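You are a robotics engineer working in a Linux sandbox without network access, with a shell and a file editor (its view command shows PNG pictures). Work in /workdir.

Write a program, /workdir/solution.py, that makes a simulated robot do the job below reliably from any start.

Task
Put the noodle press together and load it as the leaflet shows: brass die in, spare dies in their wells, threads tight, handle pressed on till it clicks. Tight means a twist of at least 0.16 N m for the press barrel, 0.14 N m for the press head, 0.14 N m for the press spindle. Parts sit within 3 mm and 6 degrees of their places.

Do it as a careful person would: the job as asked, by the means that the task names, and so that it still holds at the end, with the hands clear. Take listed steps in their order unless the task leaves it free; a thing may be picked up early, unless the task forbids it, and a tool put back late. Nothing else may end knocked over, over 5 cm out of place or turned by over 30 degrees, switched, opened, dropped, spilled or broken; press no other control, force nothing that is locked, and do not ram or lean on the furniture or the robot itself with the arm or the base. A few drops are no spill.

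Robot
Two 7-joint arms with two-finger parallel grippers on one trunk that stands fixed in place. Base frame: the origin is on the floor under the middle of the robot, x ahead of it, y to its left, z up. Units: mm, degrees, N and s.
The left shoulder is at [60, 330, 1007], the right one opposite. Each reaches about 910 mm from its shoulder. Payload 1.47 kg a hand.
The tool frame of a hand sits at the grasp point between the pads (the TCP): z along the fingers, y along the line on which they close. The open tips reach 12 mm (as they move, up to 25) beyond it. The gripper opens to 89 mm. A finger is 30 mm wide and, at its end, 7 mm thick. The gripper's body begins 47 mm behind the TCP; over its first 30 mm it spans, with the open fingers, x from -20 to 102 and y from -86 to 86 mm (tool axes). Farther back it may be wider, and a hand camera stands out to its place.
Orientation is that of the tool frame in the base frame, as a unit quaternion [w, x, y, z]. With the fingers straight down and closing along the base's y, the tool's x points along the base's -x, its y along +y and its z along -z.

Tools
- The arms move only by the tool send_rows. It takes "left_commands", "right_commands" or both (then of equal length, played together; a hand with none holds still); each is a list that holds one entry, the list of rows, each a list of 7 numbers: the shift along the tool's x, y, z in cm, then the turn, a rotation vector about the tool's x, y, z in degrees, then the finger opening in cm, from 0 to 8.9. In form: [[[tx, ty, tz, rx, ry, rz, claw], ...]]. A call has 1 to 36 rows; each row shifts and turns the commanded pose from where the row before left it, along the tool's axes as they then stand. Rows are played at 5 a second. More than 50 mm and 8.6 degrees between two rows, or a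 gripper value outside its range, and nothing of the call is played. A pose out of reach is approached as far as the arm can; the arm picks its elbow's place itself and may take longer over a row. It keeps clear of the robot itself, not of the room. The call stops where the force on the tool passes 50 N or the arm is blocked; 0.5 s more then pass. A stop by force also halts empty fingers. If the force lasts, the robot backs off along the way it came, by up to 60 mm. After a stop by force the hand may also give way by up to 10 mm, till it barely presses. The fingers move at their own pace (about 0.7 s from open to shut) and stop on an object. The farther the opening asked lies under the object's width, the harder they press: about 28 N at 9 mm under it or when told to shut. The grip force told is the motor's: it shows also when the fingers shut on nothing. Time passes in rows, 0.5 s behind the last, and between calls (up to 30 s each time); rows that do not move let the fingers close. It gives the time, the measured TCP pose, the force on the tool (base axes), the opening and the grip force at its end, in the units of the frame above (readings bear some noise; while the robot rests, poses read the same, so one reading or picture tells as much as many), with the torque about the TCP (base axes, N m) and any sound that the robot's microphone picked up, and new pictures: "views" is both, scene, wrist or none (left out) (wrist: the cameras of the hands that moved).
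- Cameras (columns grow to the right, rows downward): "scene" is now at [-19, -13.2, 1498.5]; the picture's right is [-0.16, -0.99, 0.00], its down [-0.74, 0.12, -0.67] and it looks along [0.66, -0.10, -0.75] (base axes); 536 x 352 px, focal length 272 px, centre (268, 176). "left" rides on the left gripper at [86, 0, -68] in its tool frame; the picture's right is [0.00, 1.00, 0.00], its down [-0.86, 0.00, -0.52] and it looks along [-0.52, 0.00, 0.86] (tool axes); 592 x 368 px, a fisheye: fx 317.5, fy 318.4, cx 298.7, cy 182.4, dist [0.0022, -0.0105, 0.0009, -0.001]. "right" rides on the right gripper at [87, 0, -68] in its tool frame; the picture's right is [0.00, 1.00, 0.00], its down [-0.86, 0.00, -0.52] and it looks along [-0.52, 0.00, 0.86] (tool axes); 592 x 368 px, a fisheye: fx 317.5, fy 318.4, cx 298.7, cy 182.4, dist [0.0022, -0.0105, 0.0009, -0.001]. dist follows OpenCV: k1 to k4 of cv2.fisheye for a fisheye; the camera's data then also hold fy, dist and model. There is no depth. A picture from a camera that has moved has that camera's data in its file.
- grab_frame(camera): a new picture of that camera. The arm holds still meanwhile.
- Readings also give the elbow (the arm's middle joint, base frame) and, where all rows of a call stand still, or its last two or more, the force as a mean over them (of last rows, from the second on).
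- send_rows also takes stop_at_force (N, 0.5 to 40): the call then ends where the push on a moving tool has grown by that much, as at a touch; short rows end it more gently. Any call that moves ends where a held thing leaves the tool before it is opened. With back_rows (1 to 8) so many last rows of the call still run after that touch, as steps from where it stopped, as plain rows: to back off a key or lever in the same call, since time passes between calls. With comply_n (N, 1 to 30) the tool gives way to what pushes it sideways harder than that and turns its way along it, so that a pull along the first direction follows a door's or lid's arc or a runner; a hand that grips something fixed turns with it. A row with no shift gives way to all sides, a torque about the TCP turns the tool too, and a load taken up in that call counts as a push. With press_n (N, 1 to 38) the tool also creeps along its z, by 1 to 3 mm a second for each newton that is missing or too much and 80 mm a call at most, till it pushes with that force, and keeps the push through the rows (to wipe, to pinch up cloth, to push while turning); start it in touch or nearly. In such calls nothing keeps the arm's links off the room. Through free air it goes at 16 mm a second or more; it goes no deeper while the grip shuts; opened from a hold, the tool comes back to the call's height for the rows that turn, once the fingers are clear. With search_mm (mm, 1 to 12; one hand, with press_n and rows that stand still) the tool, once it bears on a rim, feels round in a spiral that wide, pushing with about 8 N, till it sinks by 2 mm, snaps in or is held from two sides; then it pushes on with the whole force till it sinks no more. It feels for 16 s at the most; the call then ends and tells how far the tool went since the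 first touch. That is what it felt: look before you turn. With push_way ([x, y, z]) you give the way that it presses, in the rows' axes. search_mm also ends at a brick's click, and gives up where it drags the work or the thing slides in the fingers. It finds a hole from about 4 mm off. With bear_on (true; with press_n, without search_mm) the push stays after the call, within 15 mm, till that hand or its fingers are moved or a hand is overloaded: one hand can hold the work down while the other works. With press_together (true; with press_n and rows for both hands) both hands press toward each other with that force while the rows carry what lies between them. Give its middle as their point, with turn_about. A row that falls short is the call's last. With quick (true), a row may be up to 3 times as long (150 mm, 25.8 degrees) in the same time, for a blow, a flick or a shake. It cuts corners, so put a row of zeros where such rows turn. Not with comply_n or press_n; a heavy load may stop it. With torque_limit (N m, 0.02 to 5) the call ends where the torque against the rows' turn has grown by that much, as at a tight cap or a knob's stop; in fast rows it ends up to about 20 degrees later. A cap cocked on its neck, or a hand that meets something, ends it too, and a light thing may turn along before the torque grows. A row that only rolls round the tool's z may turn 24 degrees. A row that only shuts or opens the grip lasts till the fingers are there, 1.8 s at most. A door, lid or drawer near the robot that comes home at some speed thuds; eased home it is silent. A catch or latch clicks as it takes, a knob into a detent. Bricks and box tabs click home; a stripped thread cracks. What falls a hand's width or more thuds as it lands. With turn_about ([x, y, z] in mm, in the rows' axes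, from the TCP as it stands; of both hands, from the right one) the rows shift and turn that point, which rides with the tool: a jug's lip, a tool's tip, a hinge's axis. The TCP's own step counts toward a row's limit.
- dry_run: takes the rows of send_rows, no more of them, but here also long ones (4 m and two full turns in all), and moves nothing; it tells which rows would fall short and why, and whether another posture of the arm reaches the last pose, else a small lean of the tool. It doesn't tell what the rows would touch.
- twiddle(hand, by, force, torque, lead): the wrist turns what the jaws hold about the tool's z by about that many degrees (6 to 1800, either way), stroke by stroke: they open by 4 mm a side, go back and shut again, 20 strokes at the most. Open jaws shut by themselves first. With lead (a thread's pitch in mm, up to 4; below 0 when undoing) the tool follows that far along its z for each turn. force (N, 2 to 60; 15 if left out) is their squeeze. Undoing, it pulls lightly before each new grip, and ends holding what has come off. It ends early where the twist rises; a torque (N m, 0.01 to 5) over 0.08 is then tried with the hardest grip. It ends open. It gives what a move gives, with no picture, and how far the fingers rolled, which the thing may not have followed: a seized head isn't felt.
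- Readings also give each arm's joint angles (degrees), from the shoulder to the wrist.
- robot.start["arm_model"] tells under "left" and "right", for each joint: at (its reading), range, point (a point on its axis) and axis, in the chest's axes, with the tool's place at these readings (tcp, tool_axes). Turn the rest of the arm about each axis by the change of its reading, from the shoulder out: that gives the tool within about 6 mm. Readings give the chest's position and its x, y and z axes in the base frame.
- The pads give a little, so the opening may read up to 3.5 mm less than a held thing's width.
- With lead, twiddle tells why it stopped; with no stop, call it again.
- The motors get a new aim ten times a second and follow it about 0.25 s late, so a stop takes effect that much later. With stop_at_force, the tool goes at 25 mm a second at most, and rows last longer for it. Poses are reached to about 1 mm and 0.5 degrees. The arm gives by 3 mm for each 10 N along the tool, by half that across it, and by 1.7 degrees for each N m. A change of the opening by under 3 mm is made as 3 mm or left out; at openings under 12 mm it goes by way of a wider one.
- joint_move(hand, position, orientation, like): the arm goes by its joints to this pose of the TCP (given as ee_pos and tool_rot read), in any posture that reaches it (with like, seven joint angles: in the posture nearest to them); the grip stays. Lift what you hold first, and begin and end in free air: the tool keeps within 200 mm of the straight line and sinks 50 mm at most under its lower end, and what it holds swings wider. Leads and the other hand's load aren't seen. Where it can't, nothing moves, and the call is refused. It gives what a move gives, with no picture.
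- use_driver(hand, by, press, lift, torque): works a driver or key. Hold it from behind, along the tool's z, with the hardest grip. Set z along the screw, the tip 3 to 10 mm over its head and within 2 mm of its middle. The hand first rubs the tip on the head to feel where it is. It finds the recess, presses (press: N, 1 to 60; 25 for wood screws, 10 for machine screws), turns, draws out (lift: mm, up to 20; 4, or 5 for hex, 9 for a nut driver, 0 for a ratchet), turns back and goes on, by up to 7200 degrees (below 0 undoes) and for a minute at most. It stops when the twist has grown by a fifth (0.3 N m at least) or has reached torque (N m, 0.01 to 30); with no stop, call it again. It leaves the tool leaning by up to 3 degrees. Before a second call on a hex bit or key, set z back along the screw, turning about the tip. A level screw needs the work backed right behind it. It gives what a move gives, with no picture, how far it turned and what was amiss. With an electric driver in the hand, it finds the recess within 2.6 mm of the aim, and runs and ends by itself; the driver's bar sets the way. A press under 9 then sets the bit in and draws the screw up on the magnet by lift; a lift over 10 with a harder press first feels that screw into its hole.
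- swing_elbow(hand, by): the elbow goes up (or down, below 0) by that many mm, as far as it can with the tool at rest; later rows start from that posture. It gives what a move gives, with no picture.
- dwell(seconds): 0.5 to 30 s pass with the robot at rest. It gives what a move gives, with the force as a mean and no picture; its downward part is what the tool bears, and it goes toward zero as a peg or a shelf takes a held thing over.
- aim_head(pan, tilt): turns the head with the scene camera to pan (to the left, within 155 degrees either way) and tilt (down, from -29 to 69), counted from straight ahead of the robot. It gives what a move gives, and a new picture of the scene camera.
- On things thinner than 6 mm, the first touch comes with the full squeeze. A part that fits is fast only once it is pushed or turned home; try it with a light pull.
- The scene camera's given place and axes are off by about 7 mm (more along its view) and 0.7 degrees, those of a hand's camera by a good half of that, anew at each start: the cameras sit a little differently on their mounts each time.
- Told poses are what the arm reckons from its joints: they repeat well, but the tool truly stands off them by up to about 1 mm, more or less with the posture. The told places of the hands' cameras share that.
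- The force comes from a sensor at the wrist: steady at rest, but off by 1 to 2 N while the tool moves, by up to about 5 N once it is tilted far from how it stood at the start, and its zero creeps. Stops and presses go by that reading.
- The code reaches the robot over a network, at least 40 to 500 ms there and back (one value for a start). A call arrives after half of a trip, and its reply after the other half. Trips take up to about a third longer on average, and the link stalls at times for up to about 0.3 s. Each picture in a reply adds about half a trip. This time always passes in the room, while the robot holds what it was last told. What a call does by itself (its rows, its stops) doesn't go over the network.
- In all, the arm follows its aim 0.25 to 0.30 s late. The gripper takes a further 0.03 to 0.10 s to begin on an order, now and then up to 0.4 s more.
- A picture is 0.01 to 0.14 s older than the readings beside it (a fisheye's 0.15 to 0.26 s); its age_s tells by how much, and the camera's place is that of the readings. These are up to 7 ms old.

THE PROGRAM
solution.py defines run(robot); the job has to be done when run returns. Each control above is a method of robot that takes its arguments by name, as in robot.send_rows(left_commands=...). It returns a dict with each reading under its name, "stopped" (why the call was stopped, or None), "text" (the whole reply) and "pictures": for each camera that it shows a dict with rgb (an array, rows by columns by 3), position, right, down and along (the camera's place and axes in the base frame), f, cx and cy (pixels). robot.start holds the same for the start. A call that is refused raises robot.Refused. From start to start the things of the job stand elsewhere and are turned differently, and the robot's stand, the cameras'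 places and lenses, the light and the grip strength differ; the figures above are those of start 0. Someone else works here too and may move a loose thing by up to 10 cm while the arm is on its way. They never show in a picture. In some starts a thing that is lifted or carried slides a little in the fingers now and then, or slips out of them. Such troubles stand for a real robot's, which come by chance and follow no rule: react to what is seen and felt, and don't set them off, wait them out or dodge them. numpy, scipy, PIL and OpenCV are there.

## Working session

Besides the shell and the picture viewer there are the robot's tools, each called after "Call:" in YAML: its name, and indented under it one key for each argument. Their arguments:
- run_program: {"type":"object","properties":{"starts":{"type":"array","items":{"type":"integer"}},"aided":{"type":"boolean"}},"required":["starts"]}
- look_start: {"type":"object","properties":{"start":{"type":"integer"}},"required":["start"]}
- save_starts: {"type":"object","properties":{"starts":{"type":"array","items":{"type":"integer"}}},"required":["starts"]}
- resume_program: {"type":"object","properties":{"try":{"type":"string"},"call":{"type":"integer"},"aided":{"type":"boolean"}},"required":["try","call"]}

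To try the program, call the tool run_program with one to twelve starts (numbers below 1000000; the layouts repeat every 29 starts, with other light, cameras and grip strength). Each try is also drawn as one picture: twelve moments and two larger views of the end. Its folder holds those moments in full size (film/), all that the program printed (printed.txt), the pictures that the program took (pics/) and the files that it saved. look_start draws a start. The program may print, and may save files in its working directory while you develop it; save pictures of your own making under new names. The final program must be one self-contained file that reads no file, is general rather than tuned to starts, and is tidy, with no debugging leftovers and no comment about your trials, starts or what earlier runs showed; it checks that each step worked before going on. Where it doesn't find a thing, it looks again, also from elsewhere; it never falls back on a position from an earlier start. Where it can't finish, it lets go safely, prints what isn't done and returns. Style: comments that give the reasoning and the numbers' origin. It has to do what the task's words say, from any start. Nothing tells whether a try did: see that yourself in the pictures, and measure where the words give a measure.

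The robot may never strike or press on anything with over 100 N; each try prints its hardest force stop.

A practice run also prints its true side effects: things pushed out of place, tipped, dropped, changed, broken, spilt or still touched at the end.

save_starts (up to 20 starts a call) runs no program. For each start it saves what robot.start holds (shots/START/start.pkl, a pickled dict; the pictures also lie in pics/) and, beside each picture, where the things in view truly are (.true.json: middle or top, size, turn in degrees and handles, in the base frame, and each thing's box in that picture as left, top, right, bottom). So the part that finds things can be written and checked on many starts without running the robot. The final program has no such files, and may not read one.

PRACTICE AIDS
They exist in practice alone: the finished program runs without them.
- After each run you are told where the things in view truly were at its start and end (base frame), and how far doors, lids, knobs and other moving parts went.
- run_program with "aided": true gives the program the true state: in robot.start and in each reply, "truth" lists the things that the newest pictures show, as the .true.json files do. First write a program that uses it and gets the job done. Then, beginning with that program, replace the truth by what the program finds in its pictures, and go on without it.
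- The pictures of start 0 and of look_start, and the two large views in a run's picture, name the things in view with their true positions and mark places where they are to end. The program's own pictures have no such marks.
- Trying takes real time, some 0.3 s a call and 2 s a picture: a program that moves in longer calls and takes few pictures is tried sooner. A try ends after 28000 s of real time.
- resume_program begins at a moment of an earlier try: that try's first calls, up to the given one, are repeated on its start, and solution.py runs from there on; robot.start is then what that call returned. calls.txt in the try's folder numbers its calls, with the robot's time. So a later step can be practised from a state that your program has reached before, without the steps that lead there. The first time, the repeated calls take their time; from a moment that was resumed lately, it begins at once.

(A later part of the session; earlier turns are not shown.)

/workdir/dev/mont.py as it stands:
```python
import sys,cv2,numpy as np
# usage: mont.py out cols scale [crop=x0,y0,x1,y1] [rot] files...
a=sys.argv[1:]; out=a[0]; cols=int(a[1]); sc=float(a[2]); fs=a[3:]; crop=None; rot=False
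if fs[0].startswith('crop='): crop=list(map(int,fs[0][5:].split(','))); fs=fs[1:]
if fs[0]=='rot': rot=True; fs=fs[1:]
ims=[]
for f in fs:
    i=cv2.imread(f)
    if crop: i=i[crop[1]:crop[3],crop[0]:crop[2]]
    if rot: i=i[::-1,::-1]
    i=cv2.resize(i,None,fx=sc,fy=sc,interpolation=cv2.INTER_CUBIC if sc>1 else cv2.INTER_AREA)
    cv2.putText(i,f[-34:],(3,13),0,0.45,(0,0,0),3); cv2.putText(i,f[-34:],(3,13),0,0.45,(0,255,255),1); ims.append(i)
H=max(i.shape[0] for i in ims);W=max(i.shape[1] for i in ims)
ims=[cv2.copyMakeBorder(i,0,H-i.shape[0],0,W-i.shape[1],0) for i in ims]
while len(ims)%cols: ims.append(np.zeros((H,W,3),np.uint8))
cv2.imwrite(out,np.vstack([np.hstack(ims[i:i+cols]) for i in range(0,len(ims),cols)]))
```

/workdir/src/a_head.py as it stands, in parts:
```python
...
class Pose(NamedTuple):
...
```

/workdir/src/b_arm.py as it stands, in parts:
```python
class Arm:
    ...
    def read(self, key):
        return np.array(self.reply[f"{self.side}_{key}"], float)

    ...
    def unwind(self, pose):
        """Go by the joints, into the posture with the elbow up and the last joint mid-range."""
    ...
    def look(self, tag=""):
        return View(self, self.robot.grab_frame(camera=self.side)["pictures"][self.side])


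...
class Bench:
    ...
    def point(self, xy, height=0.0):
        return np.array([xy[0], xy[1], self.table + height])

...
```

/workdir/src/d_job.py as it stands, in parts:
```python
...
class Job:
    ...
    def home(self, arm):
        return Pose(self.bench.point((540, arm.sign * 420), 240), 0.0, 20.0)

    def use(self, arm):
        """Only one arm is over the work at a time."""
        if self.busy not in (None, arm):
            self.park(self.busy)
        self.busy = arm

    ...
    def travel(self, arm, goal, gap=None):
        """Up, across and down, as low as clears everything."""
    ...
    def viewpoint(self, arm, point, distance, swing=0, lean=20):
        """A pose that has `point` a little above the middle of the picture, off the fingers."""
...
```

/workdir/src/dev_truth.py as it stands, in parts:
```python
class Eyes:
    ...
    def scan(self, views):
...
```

View /tmp/m.png

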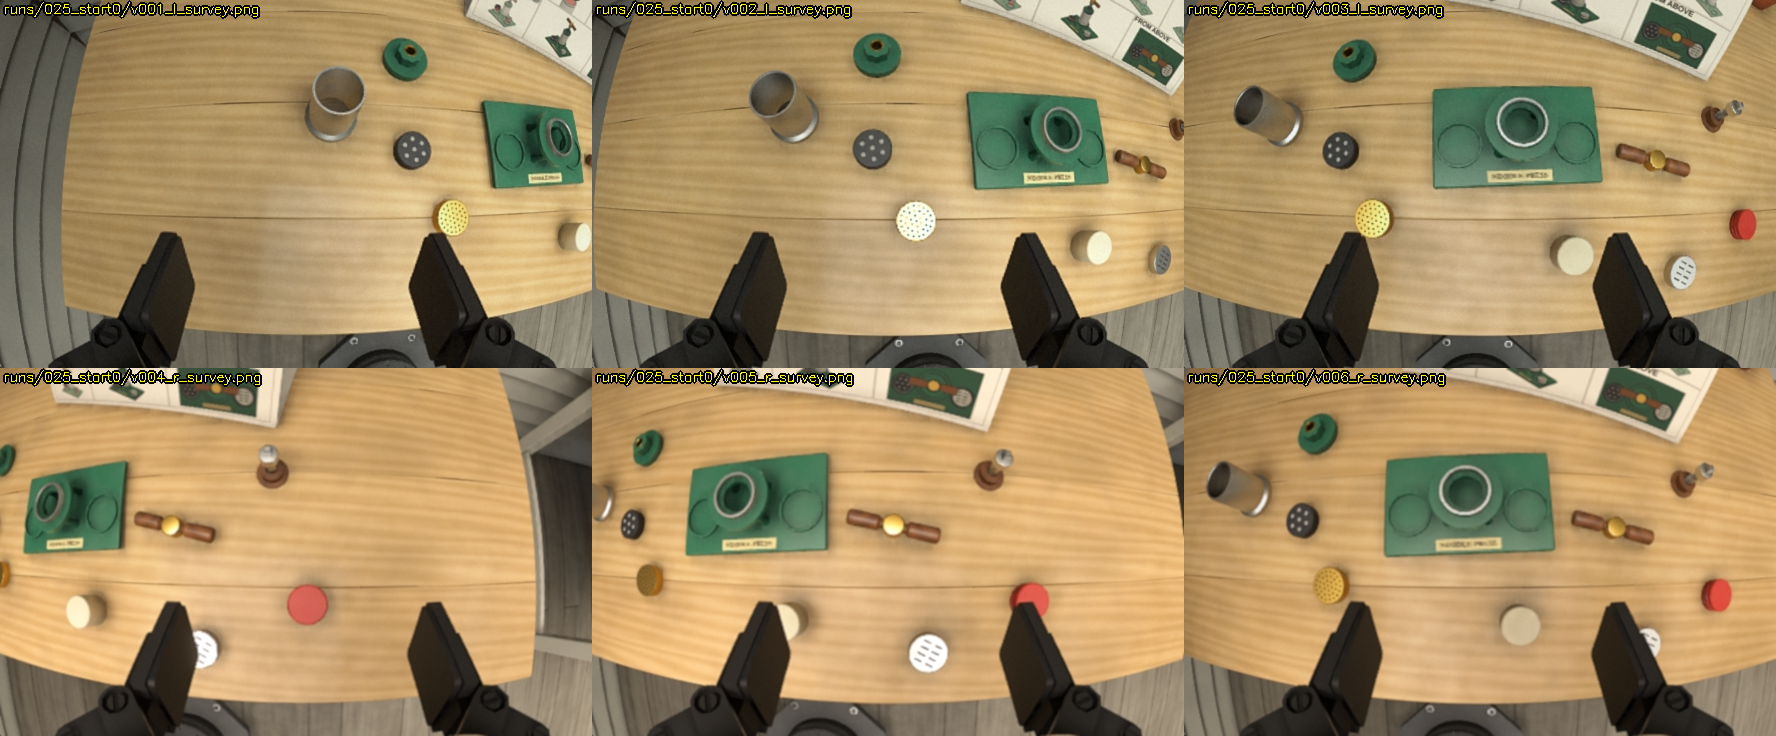

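View /workdir/start0/pics/000_scene.png

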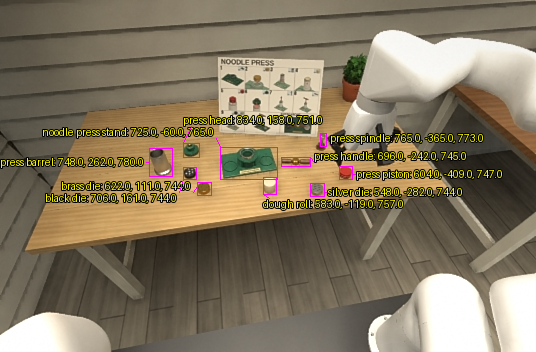

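```bash
cd /workdir; cat > src/dev_ex1.py <<'EOF'


def run(robot):
    job = Job(robot)
    b = job.bench
    for arm in job.arms:
        arm.unwind(job.home(arm))
    for arm in job.arms:
        job.use(arm)
        for y, lean in ((380, 36), (270, 50), (160, 36), (50, 50)):
            job.travel(arm, Pose(b.point((600, arm.sign * y - 50), 265), 0.0, float(lean)), gap=60)
            arm.look("survey")
    job.eyes.scan([])
    for arm in job.arms[::-1]:
        job.use(arm)
        for distance, swing, lean, aside in ((270, 0, 25, -150), (270, 0, 25, 150), (240, 60, 25, 0), (220, 20, 45, 0), (215, 0, 15, 0), (240, -60, 25, 0)):
            pose = job.viewpoint(arm, b.point(b.axis + (0, aside), 10), distance, swing, lean)
            if pose is not None:
                job.travel(arm, pose, gap=60)
                arm.look("calibrate")
EOF
cat src/a_head.py src/b_arm.py src/dev_truth.py src/d_job.py src/dev_aided.py src/dev_ex1.py > solution.py; python3 -m py_compile solution.py
```

```text
(no output)
```

Call:
run_program:
  starts: [100,101,102,103,104,105,106,107,108,109,110,111]
  aided: true

```text
start 100: the program ran to its end; ended at 75 s after 45 calls; force stops 0; side effects: none; picture: runs/028_start100/film.png
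truly, at the start (base frame, mm): noodle press stand middle [724.0, -62.0, 765.0], turned -87.0 degrees; brass die middle [556.0, 15.0, 744.0], turned -97.0 degrees; dough roll middle [550.0, -192.0, 757.0], turned -127.0 degrees; press piston middle [662.0, -376.0, 747.0], turned -113.0 degrees; silver die middle [601.0, -304.0, 744.0], turned -83.0 degrees; black die middle [625.0, 106.0, 744.0], turned -92.0 degrees; press barrel middle [711.0, 245.0, 780.0], turned -54.0 degrees; press head middle [713.0, 100.0, 751.0], turned -96.0 degrees; press spindle middle [765.0, -365.0, 773.0], turned -90.0 degrees; press handle middle [763.0, -250.0, 745.0], turned -104.0 degrees
truly, at the end (base frame, mm): noodle press stand middle [724.0, -62.0, 765.0], turned -87.0 degrees; brass die middle [556.0, 15.0, 744.0], turned -97.0 degrees; dough roll middle [550.0, -192.0, 757.0], turned -127.0 degrees; press piston middle [662.0, -376.0, 747.0], turned -113.0 degrees; silver die middle [601.0, -304.0, 744.0], turned -83.0 degrees; black die middle [625.0, 106.0, 744.0], turned -92.0 degrees; press barrel middle [711.0, 245.0, 780.0], turned -54.0 degrees; press head middle [713.0, 100.0, 751.0], turned -96.0 degrees; press spindle middle [765.0, -365.0, 773.0], turned -90.0 degrees; press handle middle [763.0, -250.0, 745.0], turned -104.0 degrees; leaflet middle [1001.0, -108.0, 868.0], turned -75.0 degrees

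start 101: the program ran to its end; ended at 73 s after 45 calls; force stops 0; side effects: none; picture: runs/028_start101/film.png
truly, at the start (base frame, mm): noodle press stand middle [686.0, -43.0, 765.0], turned -102.0 degrees; brass die middle [624.0, 117.0, 744.0], turned -88.0 degrees; dough roll middle [620.0, -201.0, 757.0], turned -119.0 degrees; press piston middle [529.0, -374.0, 747.0], turned -103.0 degrees; silver die middle [591.0, -296.0, 744.0], turned -67.0 degrees; black die middle [622.0, 196.0, 744.0], turned -109.0 degrees; press barrel middle [856.0, 209.0, 780.0], turned -116.0 degrees; press head middle [755.0, 171.0, 751.0], turned -99.0 degrees; press spindle middle [765.0, -365.0, 773.0], turned -90.0 degrees; press handle middle [799.0, -268.0, 745.0], turned -88.0 degrees
truly, at the end (base frame, mm): noodle press stand middle [686.0, -43.0, 765.0], turned -102.0 degrees; brass die middle [624.0, 117.0, 744.0], turned -88.0 degrees; dough roll middle [620.0, -201.0, 757.0], turned -119.0 degrees; press piston middle [529.0, -374.0, 747.0], turned -103.0 degrees; silver die middle [591.0, -296.0, 744.0], turned -67.0 degrees; black die middle [622.0, 196.0, 744.0], turned -109.0 degrees; press barrel middle [856.0, 209.0, 780.0], turned -116.0 degrees; press head middle [755.0, 171.0, 751.0], turned -99.0 degrees; press spindle middle [765.0, -365.0, 773.0], turned -90.0 degrees; press handle middle [799.0, -268.0, 745.0], turned -88.0 degrees; leaflet middle [968.0, -93.0, 868.0], turned -92.0 degrees

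start 102: the program ran to its end; ended at 78 s after 45 calls; force stops 0; side effects: none; picture: runs/028_start102/film.png
truly, at the start (base frame, mm): noodle press stand middle [745.0, -27.0, 765.0], turned -88.0 degrees; brass die middle [615.0, 18.0, 744.0], turned -95.0 degrees; dough roll middle [677.0, -203.0, 757.0], turned -96.0 degrees; press piston middle [616.0, -279.0, 747.0], turned -100.0 degrees; silver die middle [537.0, -288.0, 744.0], turned -110.0 degrees; black die middle [536.0, 165.0, 744.0], turned -107.0 degrees; press barrel middle [682.0, 294.0, 780.0], turned -94.0 degrees; press head middle [733.0, 156.0, 751.0], turned -120.0 degrees; press spindle middle [765.0, -365.0, 773.0], turned -90.0 degrees; press handle middle [776.0, -262.0, 745.0], turned -101.0 degrees
truly, at the end (base frame, mm): noodle press stand middle [745.0, -27.0, 765.0], turned -88.0 degrees; brass die middle [615.0, 18.0, 744.0], turned -95.0 degrees; dough roll middle [677.0, -203.0, 757.0], turned -96.0 degrees; press piston middle [616.0, -279.0, 747.0], turned -100.0 degrees; silver die middle [537.0, -288.0, 744.0], turned -110.0 degrees; black die middle [536.0, 165.0, 744.0], turned -107.0 degrees; press barrel middle [682.0, 294.0, 780.0], turned -94.0 degrees; press head middle [733.0, 156.0, 751.0], turned -120.0 degrees; press spindle middle [765.0, -365.0, 773.0], turned -90.0 degrees; press handle middle [776.0, -262.0, 745.0], turned -101.0 degrees; leaflet middle [982.0, -75.0, 868.0], turned -107.0 degrees

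start 103: the program ran to its end; ended at 78 s after 45 calls; force stops 0; side effects: none; picture: runs/028_start103/film.png
truly, at the start (base frame, mm): noodle press stand middle [695.0, -37.0, 765.0], turned -92.0 degrees; brass die middle [554.0, 48.0, 744.0], turned -57.0 degrees; dough roll middle [603.0, -180.0, 757.0], turned -89.0 degrees; press piston middle [555.0, -255.0, 747.0], turned -73.0 degrees; silver die middle [663.0, -250.0, 744.0], turned -102.0 degrees; black die middle [606.0, 171.0, 744.0], turned -56.0 degrees; press barrel middle [708.0, 258.0, 780.0], turned -69.0 degrees; press head middle [751.0, 152.0, 751.0], turned -114.0 degrees; press spindle middle [765.0, -365.0, 773.0], turned -90.0 degrees; press handle middle [798.0, -207.0, 745.0], turned -85.0 degrees
truly, at the end (base frame, mm): noodle press stand middle [695.0, -37.0, 765.0], turned -92.0 degrees; brass die middle [554.0, 48.0, 744.0], turned -57.0 degrees; dough roll middle [603.0, -180.0, 757.0], turned -89.0 degrees; press piston middle [555.0, -255.0, 747.0], turned -73.0 degrees; silver die middle [663.0, -250.0, 744.0], turned -102.0 degrees; black die middle [606.0, 171.0, 744.0], turned -56.0 degrees; press barrel middle [708.0, 258.0, 780.0], turned -69.0 degrees; press head middle [751.0, 152.0, 751.0], turned -114.0 degrees; press spindle middle [765.0, -365.0, 773.0], turned -90.0 degrees; press handle middle [798.0, -207.0, 745.0], turned -85.0 degrees; leaflet middle [1085.0, -99.0, 868.0], turned -90.0 degrees

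start 104: the program ran to its end; ended at 75 s after 45 calls; force stops 0; side effects: none; picture: runs/028_start104/film.png
truly, at the start (base frame, mm): noodle press stand middle [678.0, -45.0, 765.0], turned -98.0 degrees; brass die middle [527.0, 46.0, 744.0], turned -94.0 degrees; dough roll middle [698.0, -265.0, 757.0], turned -84.0 degrees; press piston middle [718.0, -427.0, 747.0], turned -119.0 degrees; silver die middle [583.0, -304.0, 744.0], turned -65.0 degrees; black die middle [668.0, 165.0, 744.0], turned -82.0 degrees; press barrel middle [719.0, 262.0, 780.0], turned -101.0 degrees; press head middle [797.0, 152.0, 751.0], turned -101.0 degrees; press spindle middle [765.0, -365.0, 773.0], turned -90.0 degrees; press handle middle [809.0, -278.0, 745.0], turned -122.0 degrees
truly, at the end (base frame, mm): noodle press stand middle [622.0, -50.0, 765.0], turned -98.0 degrees; brass die middle [527.0, 46.0, 744.0], turned -94.0 degrees; dough roll middle [698.0, -265.0, 757.0], turned -84.0 degrees; press piston middle [718.0, -427.0, 747.0], turned -119.0 degrees; silver die middle [583.0, -304.0, 744.0], turned -65.0 degrees; black die middle [668.0, 165.0, 744.0], turned -82.0 degrees; press barrel middle [719.0, 262.0, 780.0], turned -101.0 degrees; press head middle [797.0, 152.0, 751.0], turned -101.0 degrees; press spindle middle [765.0, -365.0, 773.0], turned -90.0 degrees; press handle middle [809.0, -278.0, 745.0], turned -122.0 degrees; leaflet middle [1023.0, -46.0, 868.0], turned -103.0 degrees

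start 105: the program ran to its end; ended at 77 s after 45 calls; force stops 0; side effects: none; picture: runs/028_start105/film.png
truly, at the start (base frame, mm): noodle press stand middle [674.0, -42.0, 765.0], turned -96.0 degrees; brass die middle [552.0, 61.0, 744.0], turned -115.0 degrees; dough roll middle [690.0, -243.0, 757.0], turned -94.0 degrees; press piston middle [658.0, -409.0, 747.0], turned -100.0 degrees; silver die middle [620.0, -299.0, 744.0], turned -105.0 degrees; black die middle [591.0, 207.0, 744.0], turned -82.0 degrees; press barrel middle [885.0, 216.0, 780.0], turned -114.0 degrees; press head middle [700.0, 172.0, 751.0], turned -94.0 degrees; press spindle middle [765.0, -365.0, 773.0], turned -90.0 degrees; press handle middle [750.0, -264.0, 745.0], turned -86.0 degrees
truly, at the end (base frame, mm): noodle press stand middle [674.0, -42.0, 765.0], turned -96.0 degrees; brass die middle [552.0, 61.0, 744.0], turned -115.0 degrees; dough roll middle [690.0, -243.0, 757.0], turned -94.0 degrees; press piston middle [658.0, -409.0, 747.0], turned -100.0 degrees; silver die middle [620.0, -299.0, 744.0], turned -105.0 degrees; black die middle [591.0, 207.0, 744.0], turned -82.0 degrees; press barrel middle [885.0, 216.0, 780.0], turned -114.0 degrees; press head middle [700.0, 172.0, 751.0], turned -94.0 degrees; press spindle middle [765.0, -365.0, 773.0], turned -90.0 degrees; press handle middle [750.0, -264.0, 745.0], turned -86.0 degrees; leaflet middle [965.0, -117.0, 868.0], turned -104.0 degrees

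start 106: the program ran to its end; ended at 81 s after 45 calls; force stops 0; side effects: none; picture: runs/028_start106/film.png
truly, at the start (base frame, mm): noodle press stand middle [685.0, -52.0, 765.0], turned -114.0 degrees; brass die middle [577.0, 116.0, 744.0], turned -91.0 degrees; dough roll middle [690.0, -244.0, 757.0], turned -74.0 degrees; press piston middle [575.0, -395.0, 747.0], turned -83.0 degrees; silver die middle [543.0, -289.0, 744.0], turned -105.0 degrees; black die middle [625.0, 238.0, 744.0], turned -82.0 degrees; press barrel middle [797.0, 244.0, 780.0], turned -120.0 degrees; press head middle [709.0, 142.0, 751.0], turned -90.0 degrees; press spindle middle [765.0, -365.0, 773.0], turned -90.0 degrees; press handle middle [768.0, -269.0, 745.0], turned -75.0 degrees
truly, at the end (base frame, mm): noodle press stand middle [685.0, -52.0, 765.0], turned -114.0 degrees; brass die middle [577.0, 116.0, 744.0], turned -91.0 degrees; dough roll middle [690.0, -244.0, 757.0], turned -74.0 degrees; press piston middle [575.0, -395.0, 747.0], turned -83.0 degrees; silver die middle [543.0, -289.0, 744.0], turned -105.0 degrees; black die middle [625.0, 238.0, 744.0], turned -82.0 degrees; press barrel middle [797.0, 244.0, 780.0], turned -120.0 degrees; press head middle [709.0, 142.0, 751.0], turned -90.0 degrees; press spindle middle [765.0, -365.0, 773.0], turned -90.0 degrees; press handle middle [768.0, -269.0, 745.0], turned -75.0 degrees; leaflet middle [1001.0, -75.0, 868.0], turned -85.0 degrees

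start 107: the program ran to its end; ended at 73 s after 45 calls; force stops 0; side effects: none; picture: runs/028_start107/film.png
truly, at the start (base frame, mm): noodle press stand middle [708.0, -46.0, 765.0], turned -85.0 degrees; brass die middle [576.0, 43.0, 744.0], turned -85.0 degrees; dough roll middle [566.0, -76.0, 757.0], turned -110.0 degrees; press piston middle [677.0, -297.0, 747.0], turned -119.0 degrees; silver die middle [556.0, -175.0, 744.0], turned -71.0 degrees; black die middle [540.0, 177.0, 744.0], turned -71.0 degrees; press barrel middle [879.0, 186.0, 780.0], turned -53.0 degrees; press head middle [760.0, 160.0, 751.0], turned -87.0 degrees; press spindle middle [765.0, -365.0, 773.0], turned -90.0 degrees; press handle middle [770.0, -260.0, 745.0], turned -81.0 degrees
truly, at the end (base frame, mm): noodle press stand middle [708.0, -46.0, 765.0], turned -85.0 degrees; brass die middle [576.0, 43.0, 744.0], turned -85.0 degrees; dough roll middle [566.0, -76.0, 757.0], turned -110.0 degrees; press piston middle [677.0, -297.0, 747.0], turned -119.0 degrees; silver die middle [556.0, -175.0, 744.0], turned -71.0 degrees; black die middle [540.0, 177.0, 744.0], turned -71.0 degrees; press barrel middle [879.0, 186.0, 780.0], turned -53.0 degrees; press head middle [760.0, 160.0, 751.0], turned -87.0 degrees; press spindle middle [765.0, -365.0, 773.0], turned -90.0 degrees; press handle middle [770.0, -260.0, 745.0], turned -81.0 degrees; leaflet middle [989.0, -104.0, 868.0], turned -102.0 degrees

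start 108: the program ran to its end; ended at 84 s after 45 calls; force stops 0; side effects: none; picture: runs/028_start108/film.png
truly, at the start (base frame, mm): noodle press stand middle [765.0, -48.0, 765.0], turned -75.0 degrees; brass die middle [539.0, 3.0, 744.0], turned -106.0 degrees; dough roll middle [762.0, -244.0, 757.0], turned -113.0 degrees; press piston middle [607.0, -295.0, 747.0], turned -89.0 degrees; silver die middle [625.0, -190.0, 744.0], turned -77.0 degrees; black die middle [564.0, 93.0, 744.0], turned -89.0 degrees; press barrel middle [649.0, 274.0, 780.0], turned -87.0 degrees; press head middle [646.0, 122.0, 751.0], turned -88.0 degrees; press spindle middle [765.0, -365.0, 773.0], turned -90.0 degrees; press handle middle [696.0, -273.0, 745.0], turned -83.0 degrees
truly, at the end (base frame, mm): noodle press stand middle [762.0, 11.0, 765.0], turned -74.0 degrees; brass die middle [539.0, 3.0, 744.0], turned -106.0 degrees; dough roll middle [762.0, -244.0, 757.0], turned -113.0 degrees; press piston middle [607.0, -295.0, 747.0], turned -89.0 degrees; silver die middle [625.0, -190.0, 744.0], turned -77.0 degrees; black die middle [564.0, 93.0, 744.0], turned -89.0 degrees; press barrel middle [649.0, 274.0, 780.0], turned -87.0 degrees; press head middle [646.0, 122.0, 751.0], turned -88.0 degrees; press spindle middle [765.0, -365.0, 773.0], turned -90.0 degrees; press handle middle [696.0, -273.0, 745.0], turned -83.0 degrees; leaflet middle [985.0, -38.0, 868.0], turned -96.0 degrees

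start 109: the program ran to its end; ended at 73 s after 45 calls; force stops 0; side effects: none; picture: runs/028_start109/film.png
truly, at the start (base frame, mm): noodle press stand middle [698.0, -65.0, 765.0], turned -88.0 degrees; brass die middle [660.0, 106.0, 744.0], turned -87.0 degrees; dough roll middle [547.0, -81.0, 757.0], turned -97.0 degrees; press piston middle [535.0, -313.0, 747.0], turned -83.0 degrees; silver die middle [552.0, -158.0, 744.0], turned -56.0 degrees; black die middle [581.0, 97.0, 744.0], turned -105.0 degrees; press barrel middle [669.0, 282.0, 780.0], turned -93.0 degrees; press head middle [798.0, 150.0, 751.0], turned -62.0 degrees; press spindle middle [765.0, -365.0, 773.0], turned -90.0 degrees; press handle middle [748.0, -266.0, 745.0], turned -61.0 degrees
truly, at the end (base frame, mm): noodle press stand middle [698.0, -65.0, 765.0], turned -88.0 degrees; brass die middle [660.0, 106.0, 744.0], turned -87.0 degrees; dough roll middle [547.0, -81.0, 757.0], turned -97.0 degrees; press piston middle [535.0, -313.0, 747.0], turned -83.0 degrees; silver die middle [552.0, -158.0, 744.0], turned -56.0 degrees; black die middle [581.0, 97.0, 744.0], turned -105.0 degrees; press barrel middle [669.0, 282.0, 780.0], turned -93.0 degrees; press head middle [798.0, 150.0, 751.0], turned -62.0 degrees; press spindle middle [765.0, -365.0, 773.0], turned -90.0 degrees; press handle middle [748.0, -266.0, 745.0], turned -61.0 degrees; leaflet middle [991.0, -8.0, 868.0], turned -101.0 degrees

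start 110: the program ran to its end; ended at 69 s after 45 calls; force stops 0; side effects: none; picture: runs/028_start110/film.png
truly, at the start (base frame, mm): noodle press stand middle [714.0, -48.0, 765.0], turned -77.0 degrees; brass die middle [582.0, 52.0, 744.0], turned -88.0 degrees; dough roll middle [547.0, -124.0, 757.0], turned -83.0 degrees; press piston middle [692.0, -396.0, 747.0], turned -99.0 degrees; silver die middle [558.0, -244.0, 744.0], turned -125.0 degrees; black die middle [646.0, 220.0, 744.0], turned -120.0 degrees; press barrel middle [811.0, 227.0, 780.0], turned -113.0 degrees; press head middle [753.0, 129.0, 751.0], turned -106.0 degrees; press spindle middle [765.0, -365.0, 773.0], turned -90.0 degrees; press handle middle [743.0, -248.0, 745.0], turned -73.0 degrees
truly, at the end (base frame, mm): noodle press stand middle [714.0, -48.0, 765.0], turned -77.0 degrees; brass die middle [582.0, 52.0, 744.0], turned -88.0 degrees; dough roll middle [547.0, -124.0, 757.0], turned -83.0 degrees; press piston middle [692.0, -396.0, 747.0], turned -99.0 degrees; silver die middle [558.0, -244.0, 744.0], turned -125.0 degrees; black die middle [646.0, 220.0, 744.0], turned -120.0 degrees; press barrel middle [811.0, 227.0, 780.0], turned -113.0 degrees; press head middle [753.0, 129.0, 751.0], turned -106.0 degrees; press spindle middle [765.0, -365.0, 773.0], turned -90.0 degrees; press handle middle [743.0, -248.0, 745.0], turned -73.0 degrees; leaflet middle [992.0, -151.0, 868.0], turned -74.0 degrees

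start 111: the program ran to its end; ended at 80 s after 45 calls; force stops 0; side effects: none; picture: runs/028_start111/film.png
truly, at the start (base frame, mm): noodle press stand middle [670.0, -47.0, 765.0], turned -91.0 degrees; brass die middle [552.0, 72.0, 744.0], turned -122.0 degrees; dough roll middle [630.0, -209.0, 757.0], turned -82.0 degrees; press piston middle [608.0, -402.0, 747.0], turned -64.0 degrees; silver die middle [581.0, -291.0, 744.0], turned -94.0 degrees; black die middle [591.0, 163.0, 744.0], turned -88.0 degrees; press barrel middle [863.0, 252.0, 780.0], turned -111.0 degrees; press head middle [800.0, 113.0, 751.0], turned -85.0 degrees; press spindle middle [765.0, -365.0, 773.0], turned -90.0 degrees; press handle middle [753.0, -237.0, 745.0], turned -79.0 degrees
truly, at the end (base frame, mm): noodle press stand middle [670.0, -47.0, 765.0], turned -91.0 degrees; brass die middle [552.0, 72.0, 744.0], turned -122.0 degrees; dough roll middle [630.0, -209.0, 757.0], turned -82.0 degrees; press piston middle [608.0, -402.0, 747.0], turned -64.0 degrees; silver die middle [581.0, -291.0, 744.0], turned -94.0 degrees; black die middle [591.0, 163.0, 744.0], turned -88.0 degrees; press barrel middle [863.0, 252.0, 780.0], turned -111.0 degrees; press head middle [800.0, 113.0, 751.0], turned -85.0 degrees; press spindle middle [765.0, -365.0, 773.0], turned -90.0 degrees; press handle middle [753.0, -237.0, 745.0], turned -79.0 degrees; leaflet middle [1038.0, -68.0, 868.0], turned -77.0 degrees
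```

```bash
cd /workdir; ls runs | tail -14; python3 dev/mont.py /tmp/m.png 4 0.75 runs/028_start1{00,01,02,03,04,05,06,07,08,09,10,11}/v003*.png runs/028_start1{00,03,07,09}/v007*.png
```

```text
025_start25
026_start25
028_start100
028_start101
028_start102
028_start103
028_start104
028_start105
028_start106
028_start107
028_start108
028_start109
028_start110
028_start111
```

View /tmp/m.png

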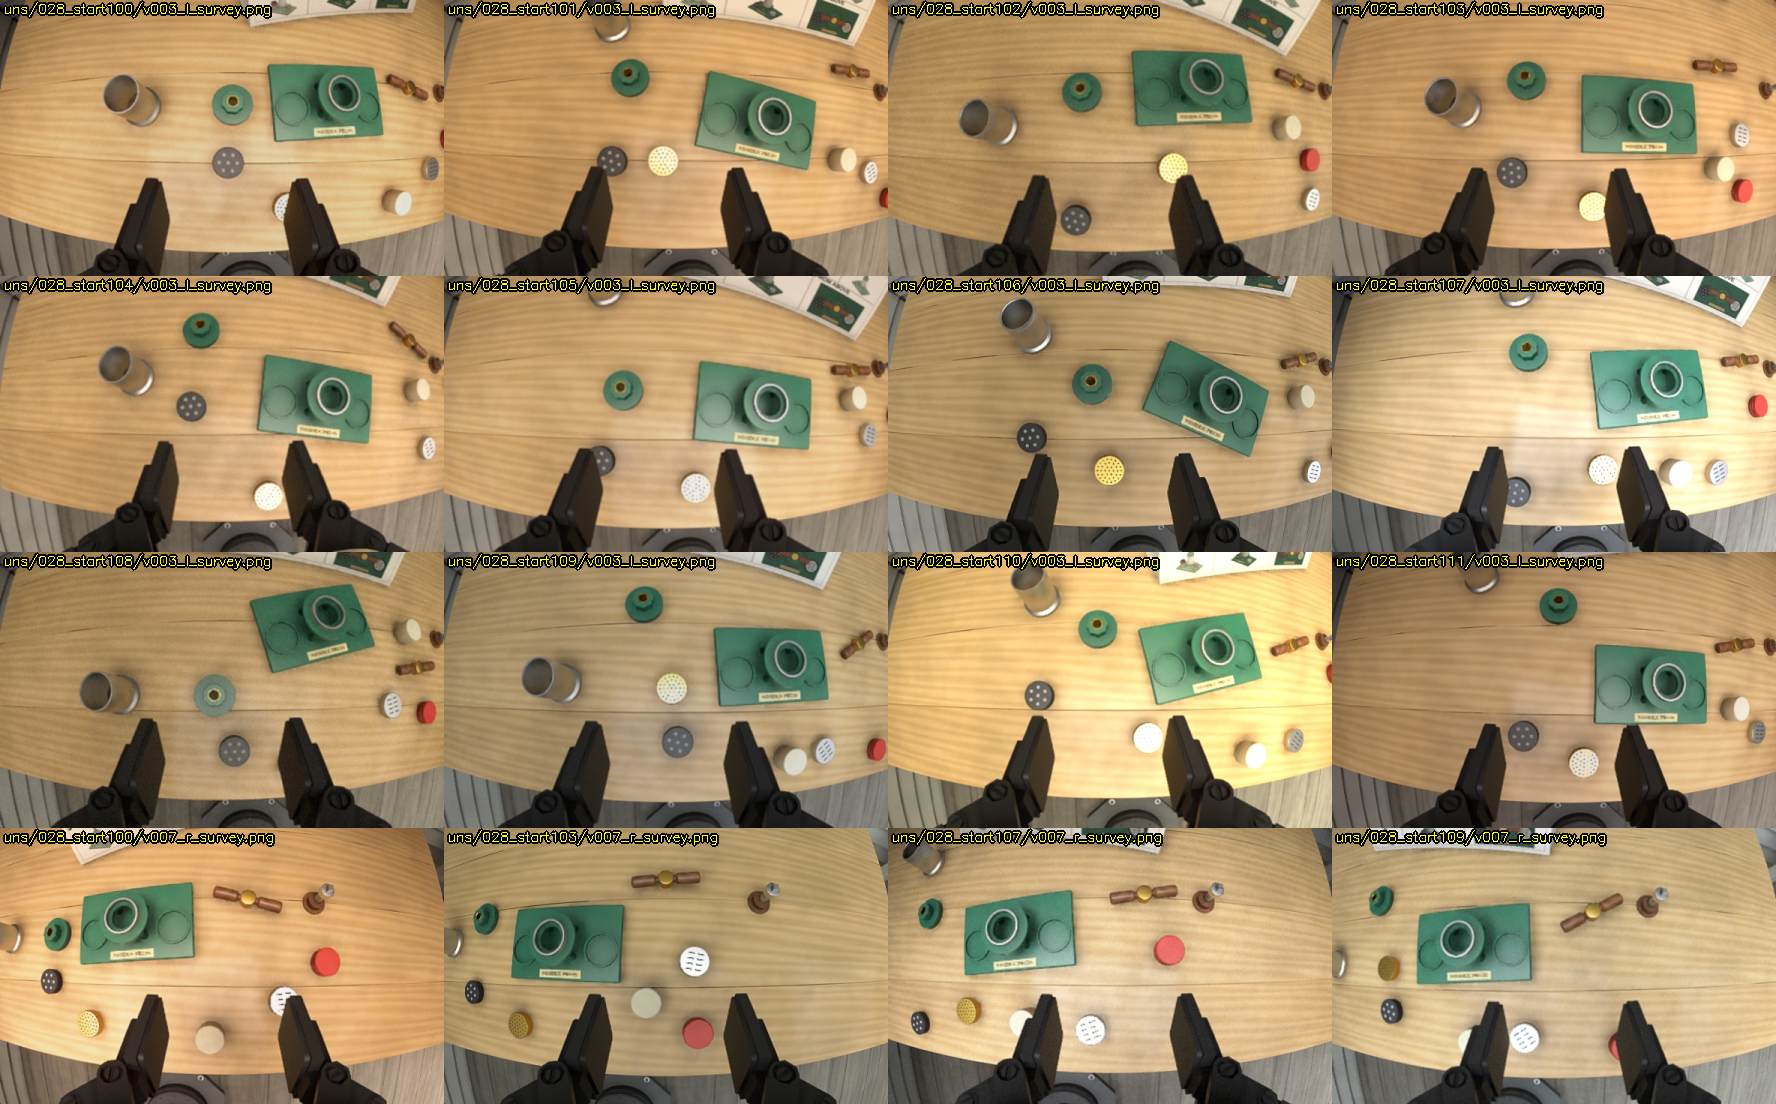

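```bash
cd /workdir; cp -r src src_old2; mkdir -p new; cat > new/a_head.py <<'EOF'
"""Assemble and load the noodle press in the order of its leaflet.

1 stand, 2 brass die, 3 barrel, 4 dough, 5 piston, 6 head, 7 spindle, 8 handle,
9 spare dies (seen from the label: black in the left well, silver in the right).

Every place is measured by laying a model of the thing over the edges in the hand cameras'
pictures; the cameras are first calibrated on the stand and on the fingers.  Units are mm,
degrees, N and N m.  Heights count from the table top.
"""
from dataclasses import dataclass
from itertools import product
from typing import NamedTuple

import cv2
import numpy as np
from scipy.optimize import least_squares
from scipy.sparse import coo_matrix
from scipy.sparse.csgraph import dijkstra
from scipy.spatial.transform import Rotation

UP = np.array([0.0, 0.0, 1.0])


class Trouble(Exception):
    """A step did not go as it should; it may be tried again."""


# ---------------------------------------------------------------- the press and its parts

@dataclass(frozen=True)
class Part:
    radius: float       # of its widest ring
    height: float
    width: float        # between the pads
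    low: float          # no finger may reach below this height over its foot
    rim: float          # height of the opening that its foot enters
    rest: float         # height of its foot when the hand has put it in
    home: float         # height of its foot in the finished press
    pitch: float = 0    # of its right-hand thread
    tight: float = 0    # twist that the task asks for


# In the leaflet's order.  `low` keeps the fingers off the rim that the part enters, off the
# head's disc and off the spindle's holder.  Dough and piston slide the last way by themselves.
PARTS = {
    "brass die": Part(23, 18, 46, 6, 60, 55, 52),
    "barrel": Part(32, 90, 54, 52, 60, 58, 52, pitch=3, tight=0.16),
    "dough": Part(21.5, 44, 43, 24, 142, 121, 70),
    "piston": Part(23, 24, 46, 11, 142, 133, 114),
    "head": Part(31, 32, 34, 15.5, 142, 139, 133, pitch=3, tight=0.14),
    "spindle": Part(11, 76, 22, 44, 166, 158, 138, pitch=4, tight=0.14),
    "handle": Part(13, 20, 26, 3, 214, 203, 202),
    "black die": Part(23, 18, 46, 6, 14, 13, 13),
    "silver die": Part(23, 18, 46, 6, 14, 13, 13),
}
# In the stand's own axes: x away from the label's side, y to the left.
WELLS = {"black die": (-11.8, 69.9), "silver die": (-11.8, -69.9)}
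PLATE = (61.6, 101.5, 10.8)     # half depth, half length, height
LABEL = (-51.0, 7.0, 38.3)      # middle, half depth, half length
LEAFLET = (210.0, 265.0, 20.0)  # half width, height, and how far its front leans back


def tube(outer, low, high, inner=0.0, x=0.0, y=0.0):
    """An upright tube as a row of: one end, the other end, outer and inner radius."""
    return [x, y, low, x, y, high, outer, inner]


DIE = [tube(23, 0, 18)]
SHAPES = {name: np.array(tubes, float) for name, tubes in {
    "stand": [tube(39.3, 45, 51.3, 18.5), tube(26.9, 51.3, 59.5, 24.1),
              *(tube(25.6, 13.6, 14.1, 0, *well) for well in WELLS.values())],
    "holder": [tube(20, 0, 5), tube(14.5, 5, 20, 6)],
    "brass die": DIE, "black die": DIE, "silver die": DIE,
    "barrel": [tube(32, 0, 9, 28), tube(27, 9, 90, 24)],
    "dough": [tube(21.3, 0, 44)],
    "piston": [tube(23, 0, 24)],
    "head": [tube(31, 0, 14), tube(17, 14, 32), tube(9, 32, 33, 6)],
    "spindle": [tube(5.3, 0, 48), tube(11, 48, 64), tube(4.5, 64, 76)],
    "handle": [tube(13, 0, 20), [18, 0, 10, 56, 0, 10, 9.5, 0], [-18, 0, 10, -56, 0, 10, 9.5, 0]],
}.items()}


# ---------------------------------------------------------------- geometry

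def unit(angle):
    return np.array([np.cos(np.radians(angle)), np.sin(np.radians(angle)), 0.0])


def bearing(v):
    return np.degrees(np.arctan2(v[1], v[0]))


def wrap(angle, period=360):
    return (angle + period / 2) % period - period / 2


def turned(rotvec):
    return Rotation.from_rotvec(rotvec, degrees=True).as_matrix()


def rotvec(matrix):
    return Rotation.from_matrix(matrix).as_rotvec(degrees=True)


def lattice(*axes):
    """All combinations of these values, one to a row."""
    return np.stack(np.meshgrid(*axes, indexing="ij"), -1).reshape(-1, len(axes))


def tool(heading, lean):
    """Tool axes with a level closing line: the camera's side points to `heading`, and the
    fingertips are swung from straight down toward that side by `lean`."""
    ahead, c, s = unit(heading), np.cos(np.radians(lean)), np.sin(np.radians(lean))
    return np.column_stack([c * ahead + s * UP, unit(heading - 90), s * ahead - c * UP])


def tip(gap):
    """How far the fingertips reach beyond the TCP; they swing on parallel links."""
    return np.interp(gap, [0, 22, 36, 46, 56, 70, 89], [24.7, 25, 24.5, 23.6, 22, 18.7, 12.3])


class Spot(NamedTuple):
    """Where a thing is: the middle of its foot, and its own axes as columns."""
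    foot: np.ndarray
    axes: np.ndarray

    @classmethod
    def at(cls, foot, way=0.0, tilt=0.0):
        """Its x points to `way`, and its top is tipped toward there by `tilt`."""
        return cls(np.asarray(foot, float), turned(way * UP) @ turned((0, tilt, 0)))

    @property
    def way(self):
        return bearing(self.axes[:, 1]) - 90

    @property
    def tilt(self):
        return np.degrees(np.arccos(np.clip(self.axes[2, 2], -1, 1)))

    def place(self, points):
        return self.foot + np.asarray(points) @ self.axes.T

    def moved(self, shift):
        return self._replace(foot=self.foot + shift)

    def tubes(self, name):
        tubes = SHAPES[name].copy()
        tubes[:, :6] = self.place(tubes[:, :6].reshape(-1, 3)).reshape(-1, 6)
        return tubes


class Pose(NamedTuple):
    """Where a tool is."""
    p: np.ndarray
    heading: float
    lean: float

    @property
    def axes(self):
        return tool(self.heading, self.lean)

    def moved(self, shift):
        return self._replace(p=self.p + shift)

    def toward(self, other, share):
        return Pose(*(a + (b - a) * share for a, b in zip(self, other)))

EOF
cat > new/c_view.py <<'EOF'

# ---------------------------------------------------------------- pictures

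def hidden(points, eye, tubes):
    """Which points have one of these tubes between them and the eye."""
    length = np.linalg.norm(tubes[:, 3:6] - tubes[:, :3], axis=1)
    axis = (tubes[:, 3:6] - tubes[:, :3]) / length[:, None]
    start, ray = points[:, None] - tubes[:, :3], (eye - points)[:, None]
    h, dh = (start * axis).sum(2), (ray * axis).sum(2) + 1e-9
    start, ray = start - h[..., None] * axis, ray - dh[..., None] * axis
    # The tubes are shrunk by 0.2 mm, so that they do not hide their own edges.
    first, last = np.sort(np.clip([(0.2 - h) / dh, (length - 0.2 - h) / dh], 0, 1), axis=0)
    a, b, c = (ray * ray).sum(2) + 1e-9, (start * ray).sum(2), (start * start).sum(2)
    near, enter, leave = (np.sqrt(np.abs(c + 2 * b * t + a * t * t))
                          for t in (np.clip(-b / a, first, last), first, last))
    solid = np.where(tubes[:, 7] > 0, np.maximum(enter, leave) > tubes[:, 7] + 0.2, True)
    return ((last > first) & (near < tubes[:, 6] - 0.2) & solid).any(1)


def dotted(a, b, spacing):
    """Points along a line, each with the line's direction."""
    a, b = np.array(a, float), np.array(b, float)
    length = np.linalg.norm(b - a)
    count = max(1, int(length / spacing))
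    share = (np.arange(count)[:, None] + 0.5) / count
    return np.hstack([a + (b - a) * share, np.tile((b - a) / length, (count, 1))])


def outline(name, eye, spacing):
    """The edges that a thing shows to `eye`, all in its own axes: points with their directions."""
    edges = []
    for *ends, outer, inner in SHAPES[name]:
        a, b = np.reshape(ends, (2, 3))
        axis = (b - a) / np.linalg.norm(b - a)
        front = eye - a - (eye - a) @ axis * axis + 1e-6
        distance = np.linalg.norm(front)
        front = front / distance
        side = np.cross(axis, front)
        for end, radius in product((a, b), (outer, inner)):
            angle = np.linspace(0, 2 * np.pi, int(2 * np.pi * radius / spacing), endpoint=False)
            c, s = np.cos(angle)[:, None], np.sin(angle)[:, None]
            edges.append(np.hstack([end + radius * (c * front + s * side), c * side - s * front]))
        if distance > outer:
            c = outer / distance
            for s in (-1, 1):
                flank = outer * (c * front + s * np.sqrt(1 - c * c) * side)
                edges.append(dotted(a + flank, b + flank, spacing))
    if name == "stand":
        square = np.array([(1, 1), (-1, 1), (-1, -1), (1, -1), (1, 1)])
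        plate, label = square * PLATE[:2], square * LABEL[1:] + (LABEL[0], 0)
        for a, b in zip(plate, plate[1:]):
            # A side that faces the eye ends at its lower edge, which rubber feet raise a little.
            z = 2.5 if (eye[:2] - a) @ (a + b) > 0 else PLATE[2]
            edges.append(dotted((*a, z), (*b, z), spacing))
        edges += [dotted((*a, PLATE[2] + 0.5), (*b, PLATE[2] + 0.5), spacing)
                  for a, b in zip(label, label[1:])]
    edges = np.vstack(edges)
    return edges[~hidden(edges[:, :3], eye, SHAPES[name])]


def finger_edges(gap):
    """The edges of both fingers that the hand's camera sees against the table, in tool axes."""
    lines = [((-14.1, -0.2, -33), (-14.1, -0.2, -3)), ((-12, -0.2, -1.4), (12, -0.2, -1.4)),
             ((15, 3, -1.3), (15, 6, -1.3)), ((15, 7.2, -2), (15, 7.2, -15)),
             ((15, 9.7, -20), (15, 9.7, -35))]
    ends = np.array(lines) + (0, gap / 2, tip(gap))
    return np.vstack([dotted(*(pair * (1, s, 1)), 0.7) for pair in ends for s in (-1, 1)])


class View:
    """A picture of a hand's camera."""
    # Where the camera is told to sit in tool axes, and its right, down and along as columns.
    SEAT = np.array([86.3, 0, -67.4])
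    AXES = np.array([[0, -0.8557, -0.5175], [1, 0, 0], [0, -0.5175, 0.8557]])
    # Brightness and two colour contrasts: brass and dough differ from wood more in hue.
    CHANNELS = np.array([[1 / 3, 1 / 3, 1 / 3], [1.2, -1.2, 0], [0.4, 0.4, -0.8]], np.float32)

    def __init__(self, picture, tcp, gap, mount):
        self.picture, self.gap = picture, gap
        self.told = np.column_stack([picture[key] for key in ("right", "down", "along")])
        self.tool = Spot(tcp, self.told @ self.AXES.T)
        self.rgb = picture["rgb"].astype(np.float32)
        self.sharp = cv2.GaussianBlur(self.rgb @ self.CHANNELS.T, (0, 0), 0.7)
        self.fields = {}
        self.mounted(mount)
        self.free = self.beside_fingers()

    def mounted(self, mount):
        """Set the camera's shift and turn against its told seat."""
        self.eye = self.tool.place(self.SEAT) + self.told @ mount[:3]
        self.frame = self.told @ turned(mount[3:])

    def project(self, points):
        """Pixels as complex numbers, by the fisheye model of OpenCV."""
        lens = self.picture
        x, y, z = np.moveaxis((points - self.eye) @ self.frame, -1, 0)
        r = np.hypot(x, y) + 1e-9
        angle = np.arctan2(r, z)
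        bent = angle * np.polyval([*lens["dist"][::-1], 1], np.minimum(angle, 1.3) ** 2) / r
        return lens["cx"] + lens["f"] * bent * x + 1j * (lens["cy"] + lens["fy"] * bent * y)

    def beside_fingers(self):
        """1 in the picture, 0 on the fingers and their links."""
        free = np.ones(self.rgb.shape[:2], np.float32)
        boxes = [(17, (-1.5, 9), (-18, 1)), (17, (-1.5, 13), (-42, -16)), (20, (4, 45), (-80, -40))]
        for (x, ys, zs), s in product(boxes, (-1, 1)):
            corners = (lattice((-x, x), ys, zs) + (0, self.gap / 2, tip(self.gap))) * (1, s, 1)
            pixels = self.project(self.tool.place(corners))
            cv2.fillConvexPoly(free, cv2.convexHull(np.int32(np.c_[pixels.real, pixels.imag])), 0)
        return free

    @staticmethod
    def sample(image, pixels):
        pixels = np.atleast_2d(pixels)
        return cv2.remap(image, np.float32(pixels.real), np.float32(pixels.imag), cv2.INTER_LINEAR)

    def field(self, blur):
        """For each pixel the direction of its edge, as a doubled angle whose size goes to 1 from
        a contrast of a tenth on; then 1 to count the pixel."""
        if blur not in self.fields:
            smooth = cv2.GaussianBlur(self.sharp, (0, 0), blur)
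            dy, dx = np.gradient(smooth, axis=(0, 1))
            faint = 0.04 * (smooth[..., 0] + 30) / np.hypot(blur, 1)
            square = ((dx + 1j * dy) ** 2).sum(2) / ((dx * dx + dy * dy).sum(2) + faint ** 2)
            self.fields[blur] = np.float32(np.dstack([square.real, square.imag, np.ones(square.shape)]))
        return self.fields[blur]

    def traced(self, edges, spot):
        """The pixels of these edge points, and the directions across the edges there."""
        pixels = self.project(spot.place(edges[:, :3]))
        along = self.project(spot.place(edges[:, :3] + 0.1 * edges[:, 3:])) - pixels
        return pixels, 1j * along / (np.abs(along) + 1e-9)

    def visible(self, name, spot, others, spacing):
        """The edges of a thing that neither the fingers nor the tubes `others` hide."""
        edges = outline(name, (self.eye - spot.foot) @ spot.axes, spacing)
        world = spot.place(edges[:, :3])
        between = np.abs((world - self.tool.foot) @ self.tool.axes[:, 1]) < self.gap / 2 + 1
        pixels = self.project(world)
        inside = self.sample(np.ones_like(self.free), pixels)[0] > 0.99
        seen = (self.sample(self.free, pixels)[0] > 0.99) | (between & inside)
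        return edges[seen & ~hidden(world, self.eye, others)], len(edges)

    def snap(self, edges, spot, reach):
        """For each edge point the strongest edge of the picture within `reach` pixels across it:
        the points that have one, its pixels and the directions across."""
        pixels, across = self.traced(edges, spot)
        if not len(edges):
            return edges[:, :3], pixels, across
        steps = np.arange(-reach - 1, reach + 1.01, 0.5)
        profile = sum(self.sample(self.sharp, pixels[:, None] + (steps + 1j * aside) * across[:, None])
                      for aside in (-1.2, 0, 1.2)) / 3
        strength = np.linalg.norm(np.gradient(profile, axis=1), axis=2)
        strength /= profile[..., 0].mean(1, keepdims=True) + 30
        peak = np.zeros(strength.shape, bool)
        peak[:, 1:-1] = (strength[:, 1:-1] >= strength[:, :-2]) & (strength[:, 1:-1] > strength[:, 2:])
        # All clear edges count alike, so that the nearest of them is taken.
        weight = peak * np.minimum(strength, 0.08) * np.exp(-0.5 * (steps / (0.7 * reach)) ** 2)
        best = np.clip(weight.argmax(1), 1, len(steps) - 2)
        a, b, c = (strength[np.arange(len(best)), best + k] for k in (-1, 0, 1))
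        offset = steps[best] + 0.25 * (a - c) / np.minimum(a - 2 * b + c, -1e-9)
        good = (weight.max(1) > 0) & (b > 0.012)    # above the wood's grain
        return edges[good, :3], (pixels + offset * across)[good], across[good]

EOF
cat > dev/lib.py <<'EOF'
import pickle, glob, time, sys, os
for f in os.environ.get('MODS','a_head c_view').split(): exec(compile(open(f'/workdir/new/{f}.py').read(), f, 'exec'))
np.set_printoptions(suppress=True, precision=2, linewidth=200)
NONE = np.zeros((0, 8))
def load(f, mount=np.zeros(6)):
    d = pickle.load(open(f, 'rb')); pic = dict(d['pic']); pic['rgb'] = cv2.imread(f[:-3] + 'png')[..., ::-1]
    v = View(pic, d['tcp'][0], d['gap'], mount); v.d = d; v.f = f
    return v
def views(run, pat, mounts=None):
    return [load(f, mounts[f.split('/')[-1][5]] if mounts else np.zeros(6)) for f in sorted(glob.glob(f'/workdir/runs/{run}/v*{pat}.pkl'))]
def draw(v, items, sc=2, crop=None, text=''):
    im = cv2.resize(np.ascontiguousarray(v.picture['rgb'][..., ::-1]), None, fx=sc, fy=sc, interpolation=cv2.INTER_CUBIC)
    allp=[]
    for name, spot, *others in items:
        e = finger_edges(v.gap)[::3] if name=='fingers' else v.visible(name, spot, others[0] if others else NONE, 3)[0]
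        for u in v.traced(e, spot)[0]:
            cv2.circle(im, (int(round((u.real + .5) * sc - .5)), int(round((u.imag + .5) * sc - .5))), 1, (255, 255, 0), -1); allp.append(u)
    if crop:
        c=np.mean(allp)*sc if allp else 300+200j; im=cv2.copyMakeBorder(im,crop,crop,crop,crop,0); im=im[int(c.imag)+crop//2:int(c.imag)+crop//2+crop,int(c.real)+crop//2:int(c.real)+crop//2+crop].copy()
    t=v.f[14:-4].replace('start','')
    for i,s in enumerate([t,text]):
        cv2.putText(im, s, (3, 13+15*i), 0, .42, (0, 0, 0), 3); cv2.putText(im, s, (3, 13+15*i), 0, .42, (0, 255, 255), 1)
    return im
def sheet(ims, cols, out='/tmp/m.png'):
    ims=list(ims)
    while len(ims) % cols: ims.append(0 * ims[0])
    cv2.imwrite(out, np.vstack([np.hstack(ims[i:i + cols]) for i in range(0, len(ims), cols)]))
def true_spot(t, name):
    h = 60 if name == 'stand' else PARTS[name].height
    return Spot.at(np.array(t['centre']) - h / 2 * UP, t['yaw'] + (90 if name == 'stand' else 0))
RUNS=[f'028_start{i}' for i in range(100,112)]
EOF
cd dev; cat > t1.py <<'EOF'
from lib import *
ims=[]
for f in ['028_start100/v003_l_survey','025_start0/v003_l_survey','025_start0/v020_l_lifted_brass_die','025_start0/v055_r_lifted_spindle','028_start107/v007_r_survey','028_start110/v012_r_calibrate']:
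    v=load(f'/workdir/runs/{f}.pkl'); im=draw(v,[('fingers',v.tool)],1); im[v.free==0]=im[v.free==0]*.6+(0,0,100); ims.append(im)
sheet(ims,3)
EOF
python3 t1.py
```

```text
(no output)
```

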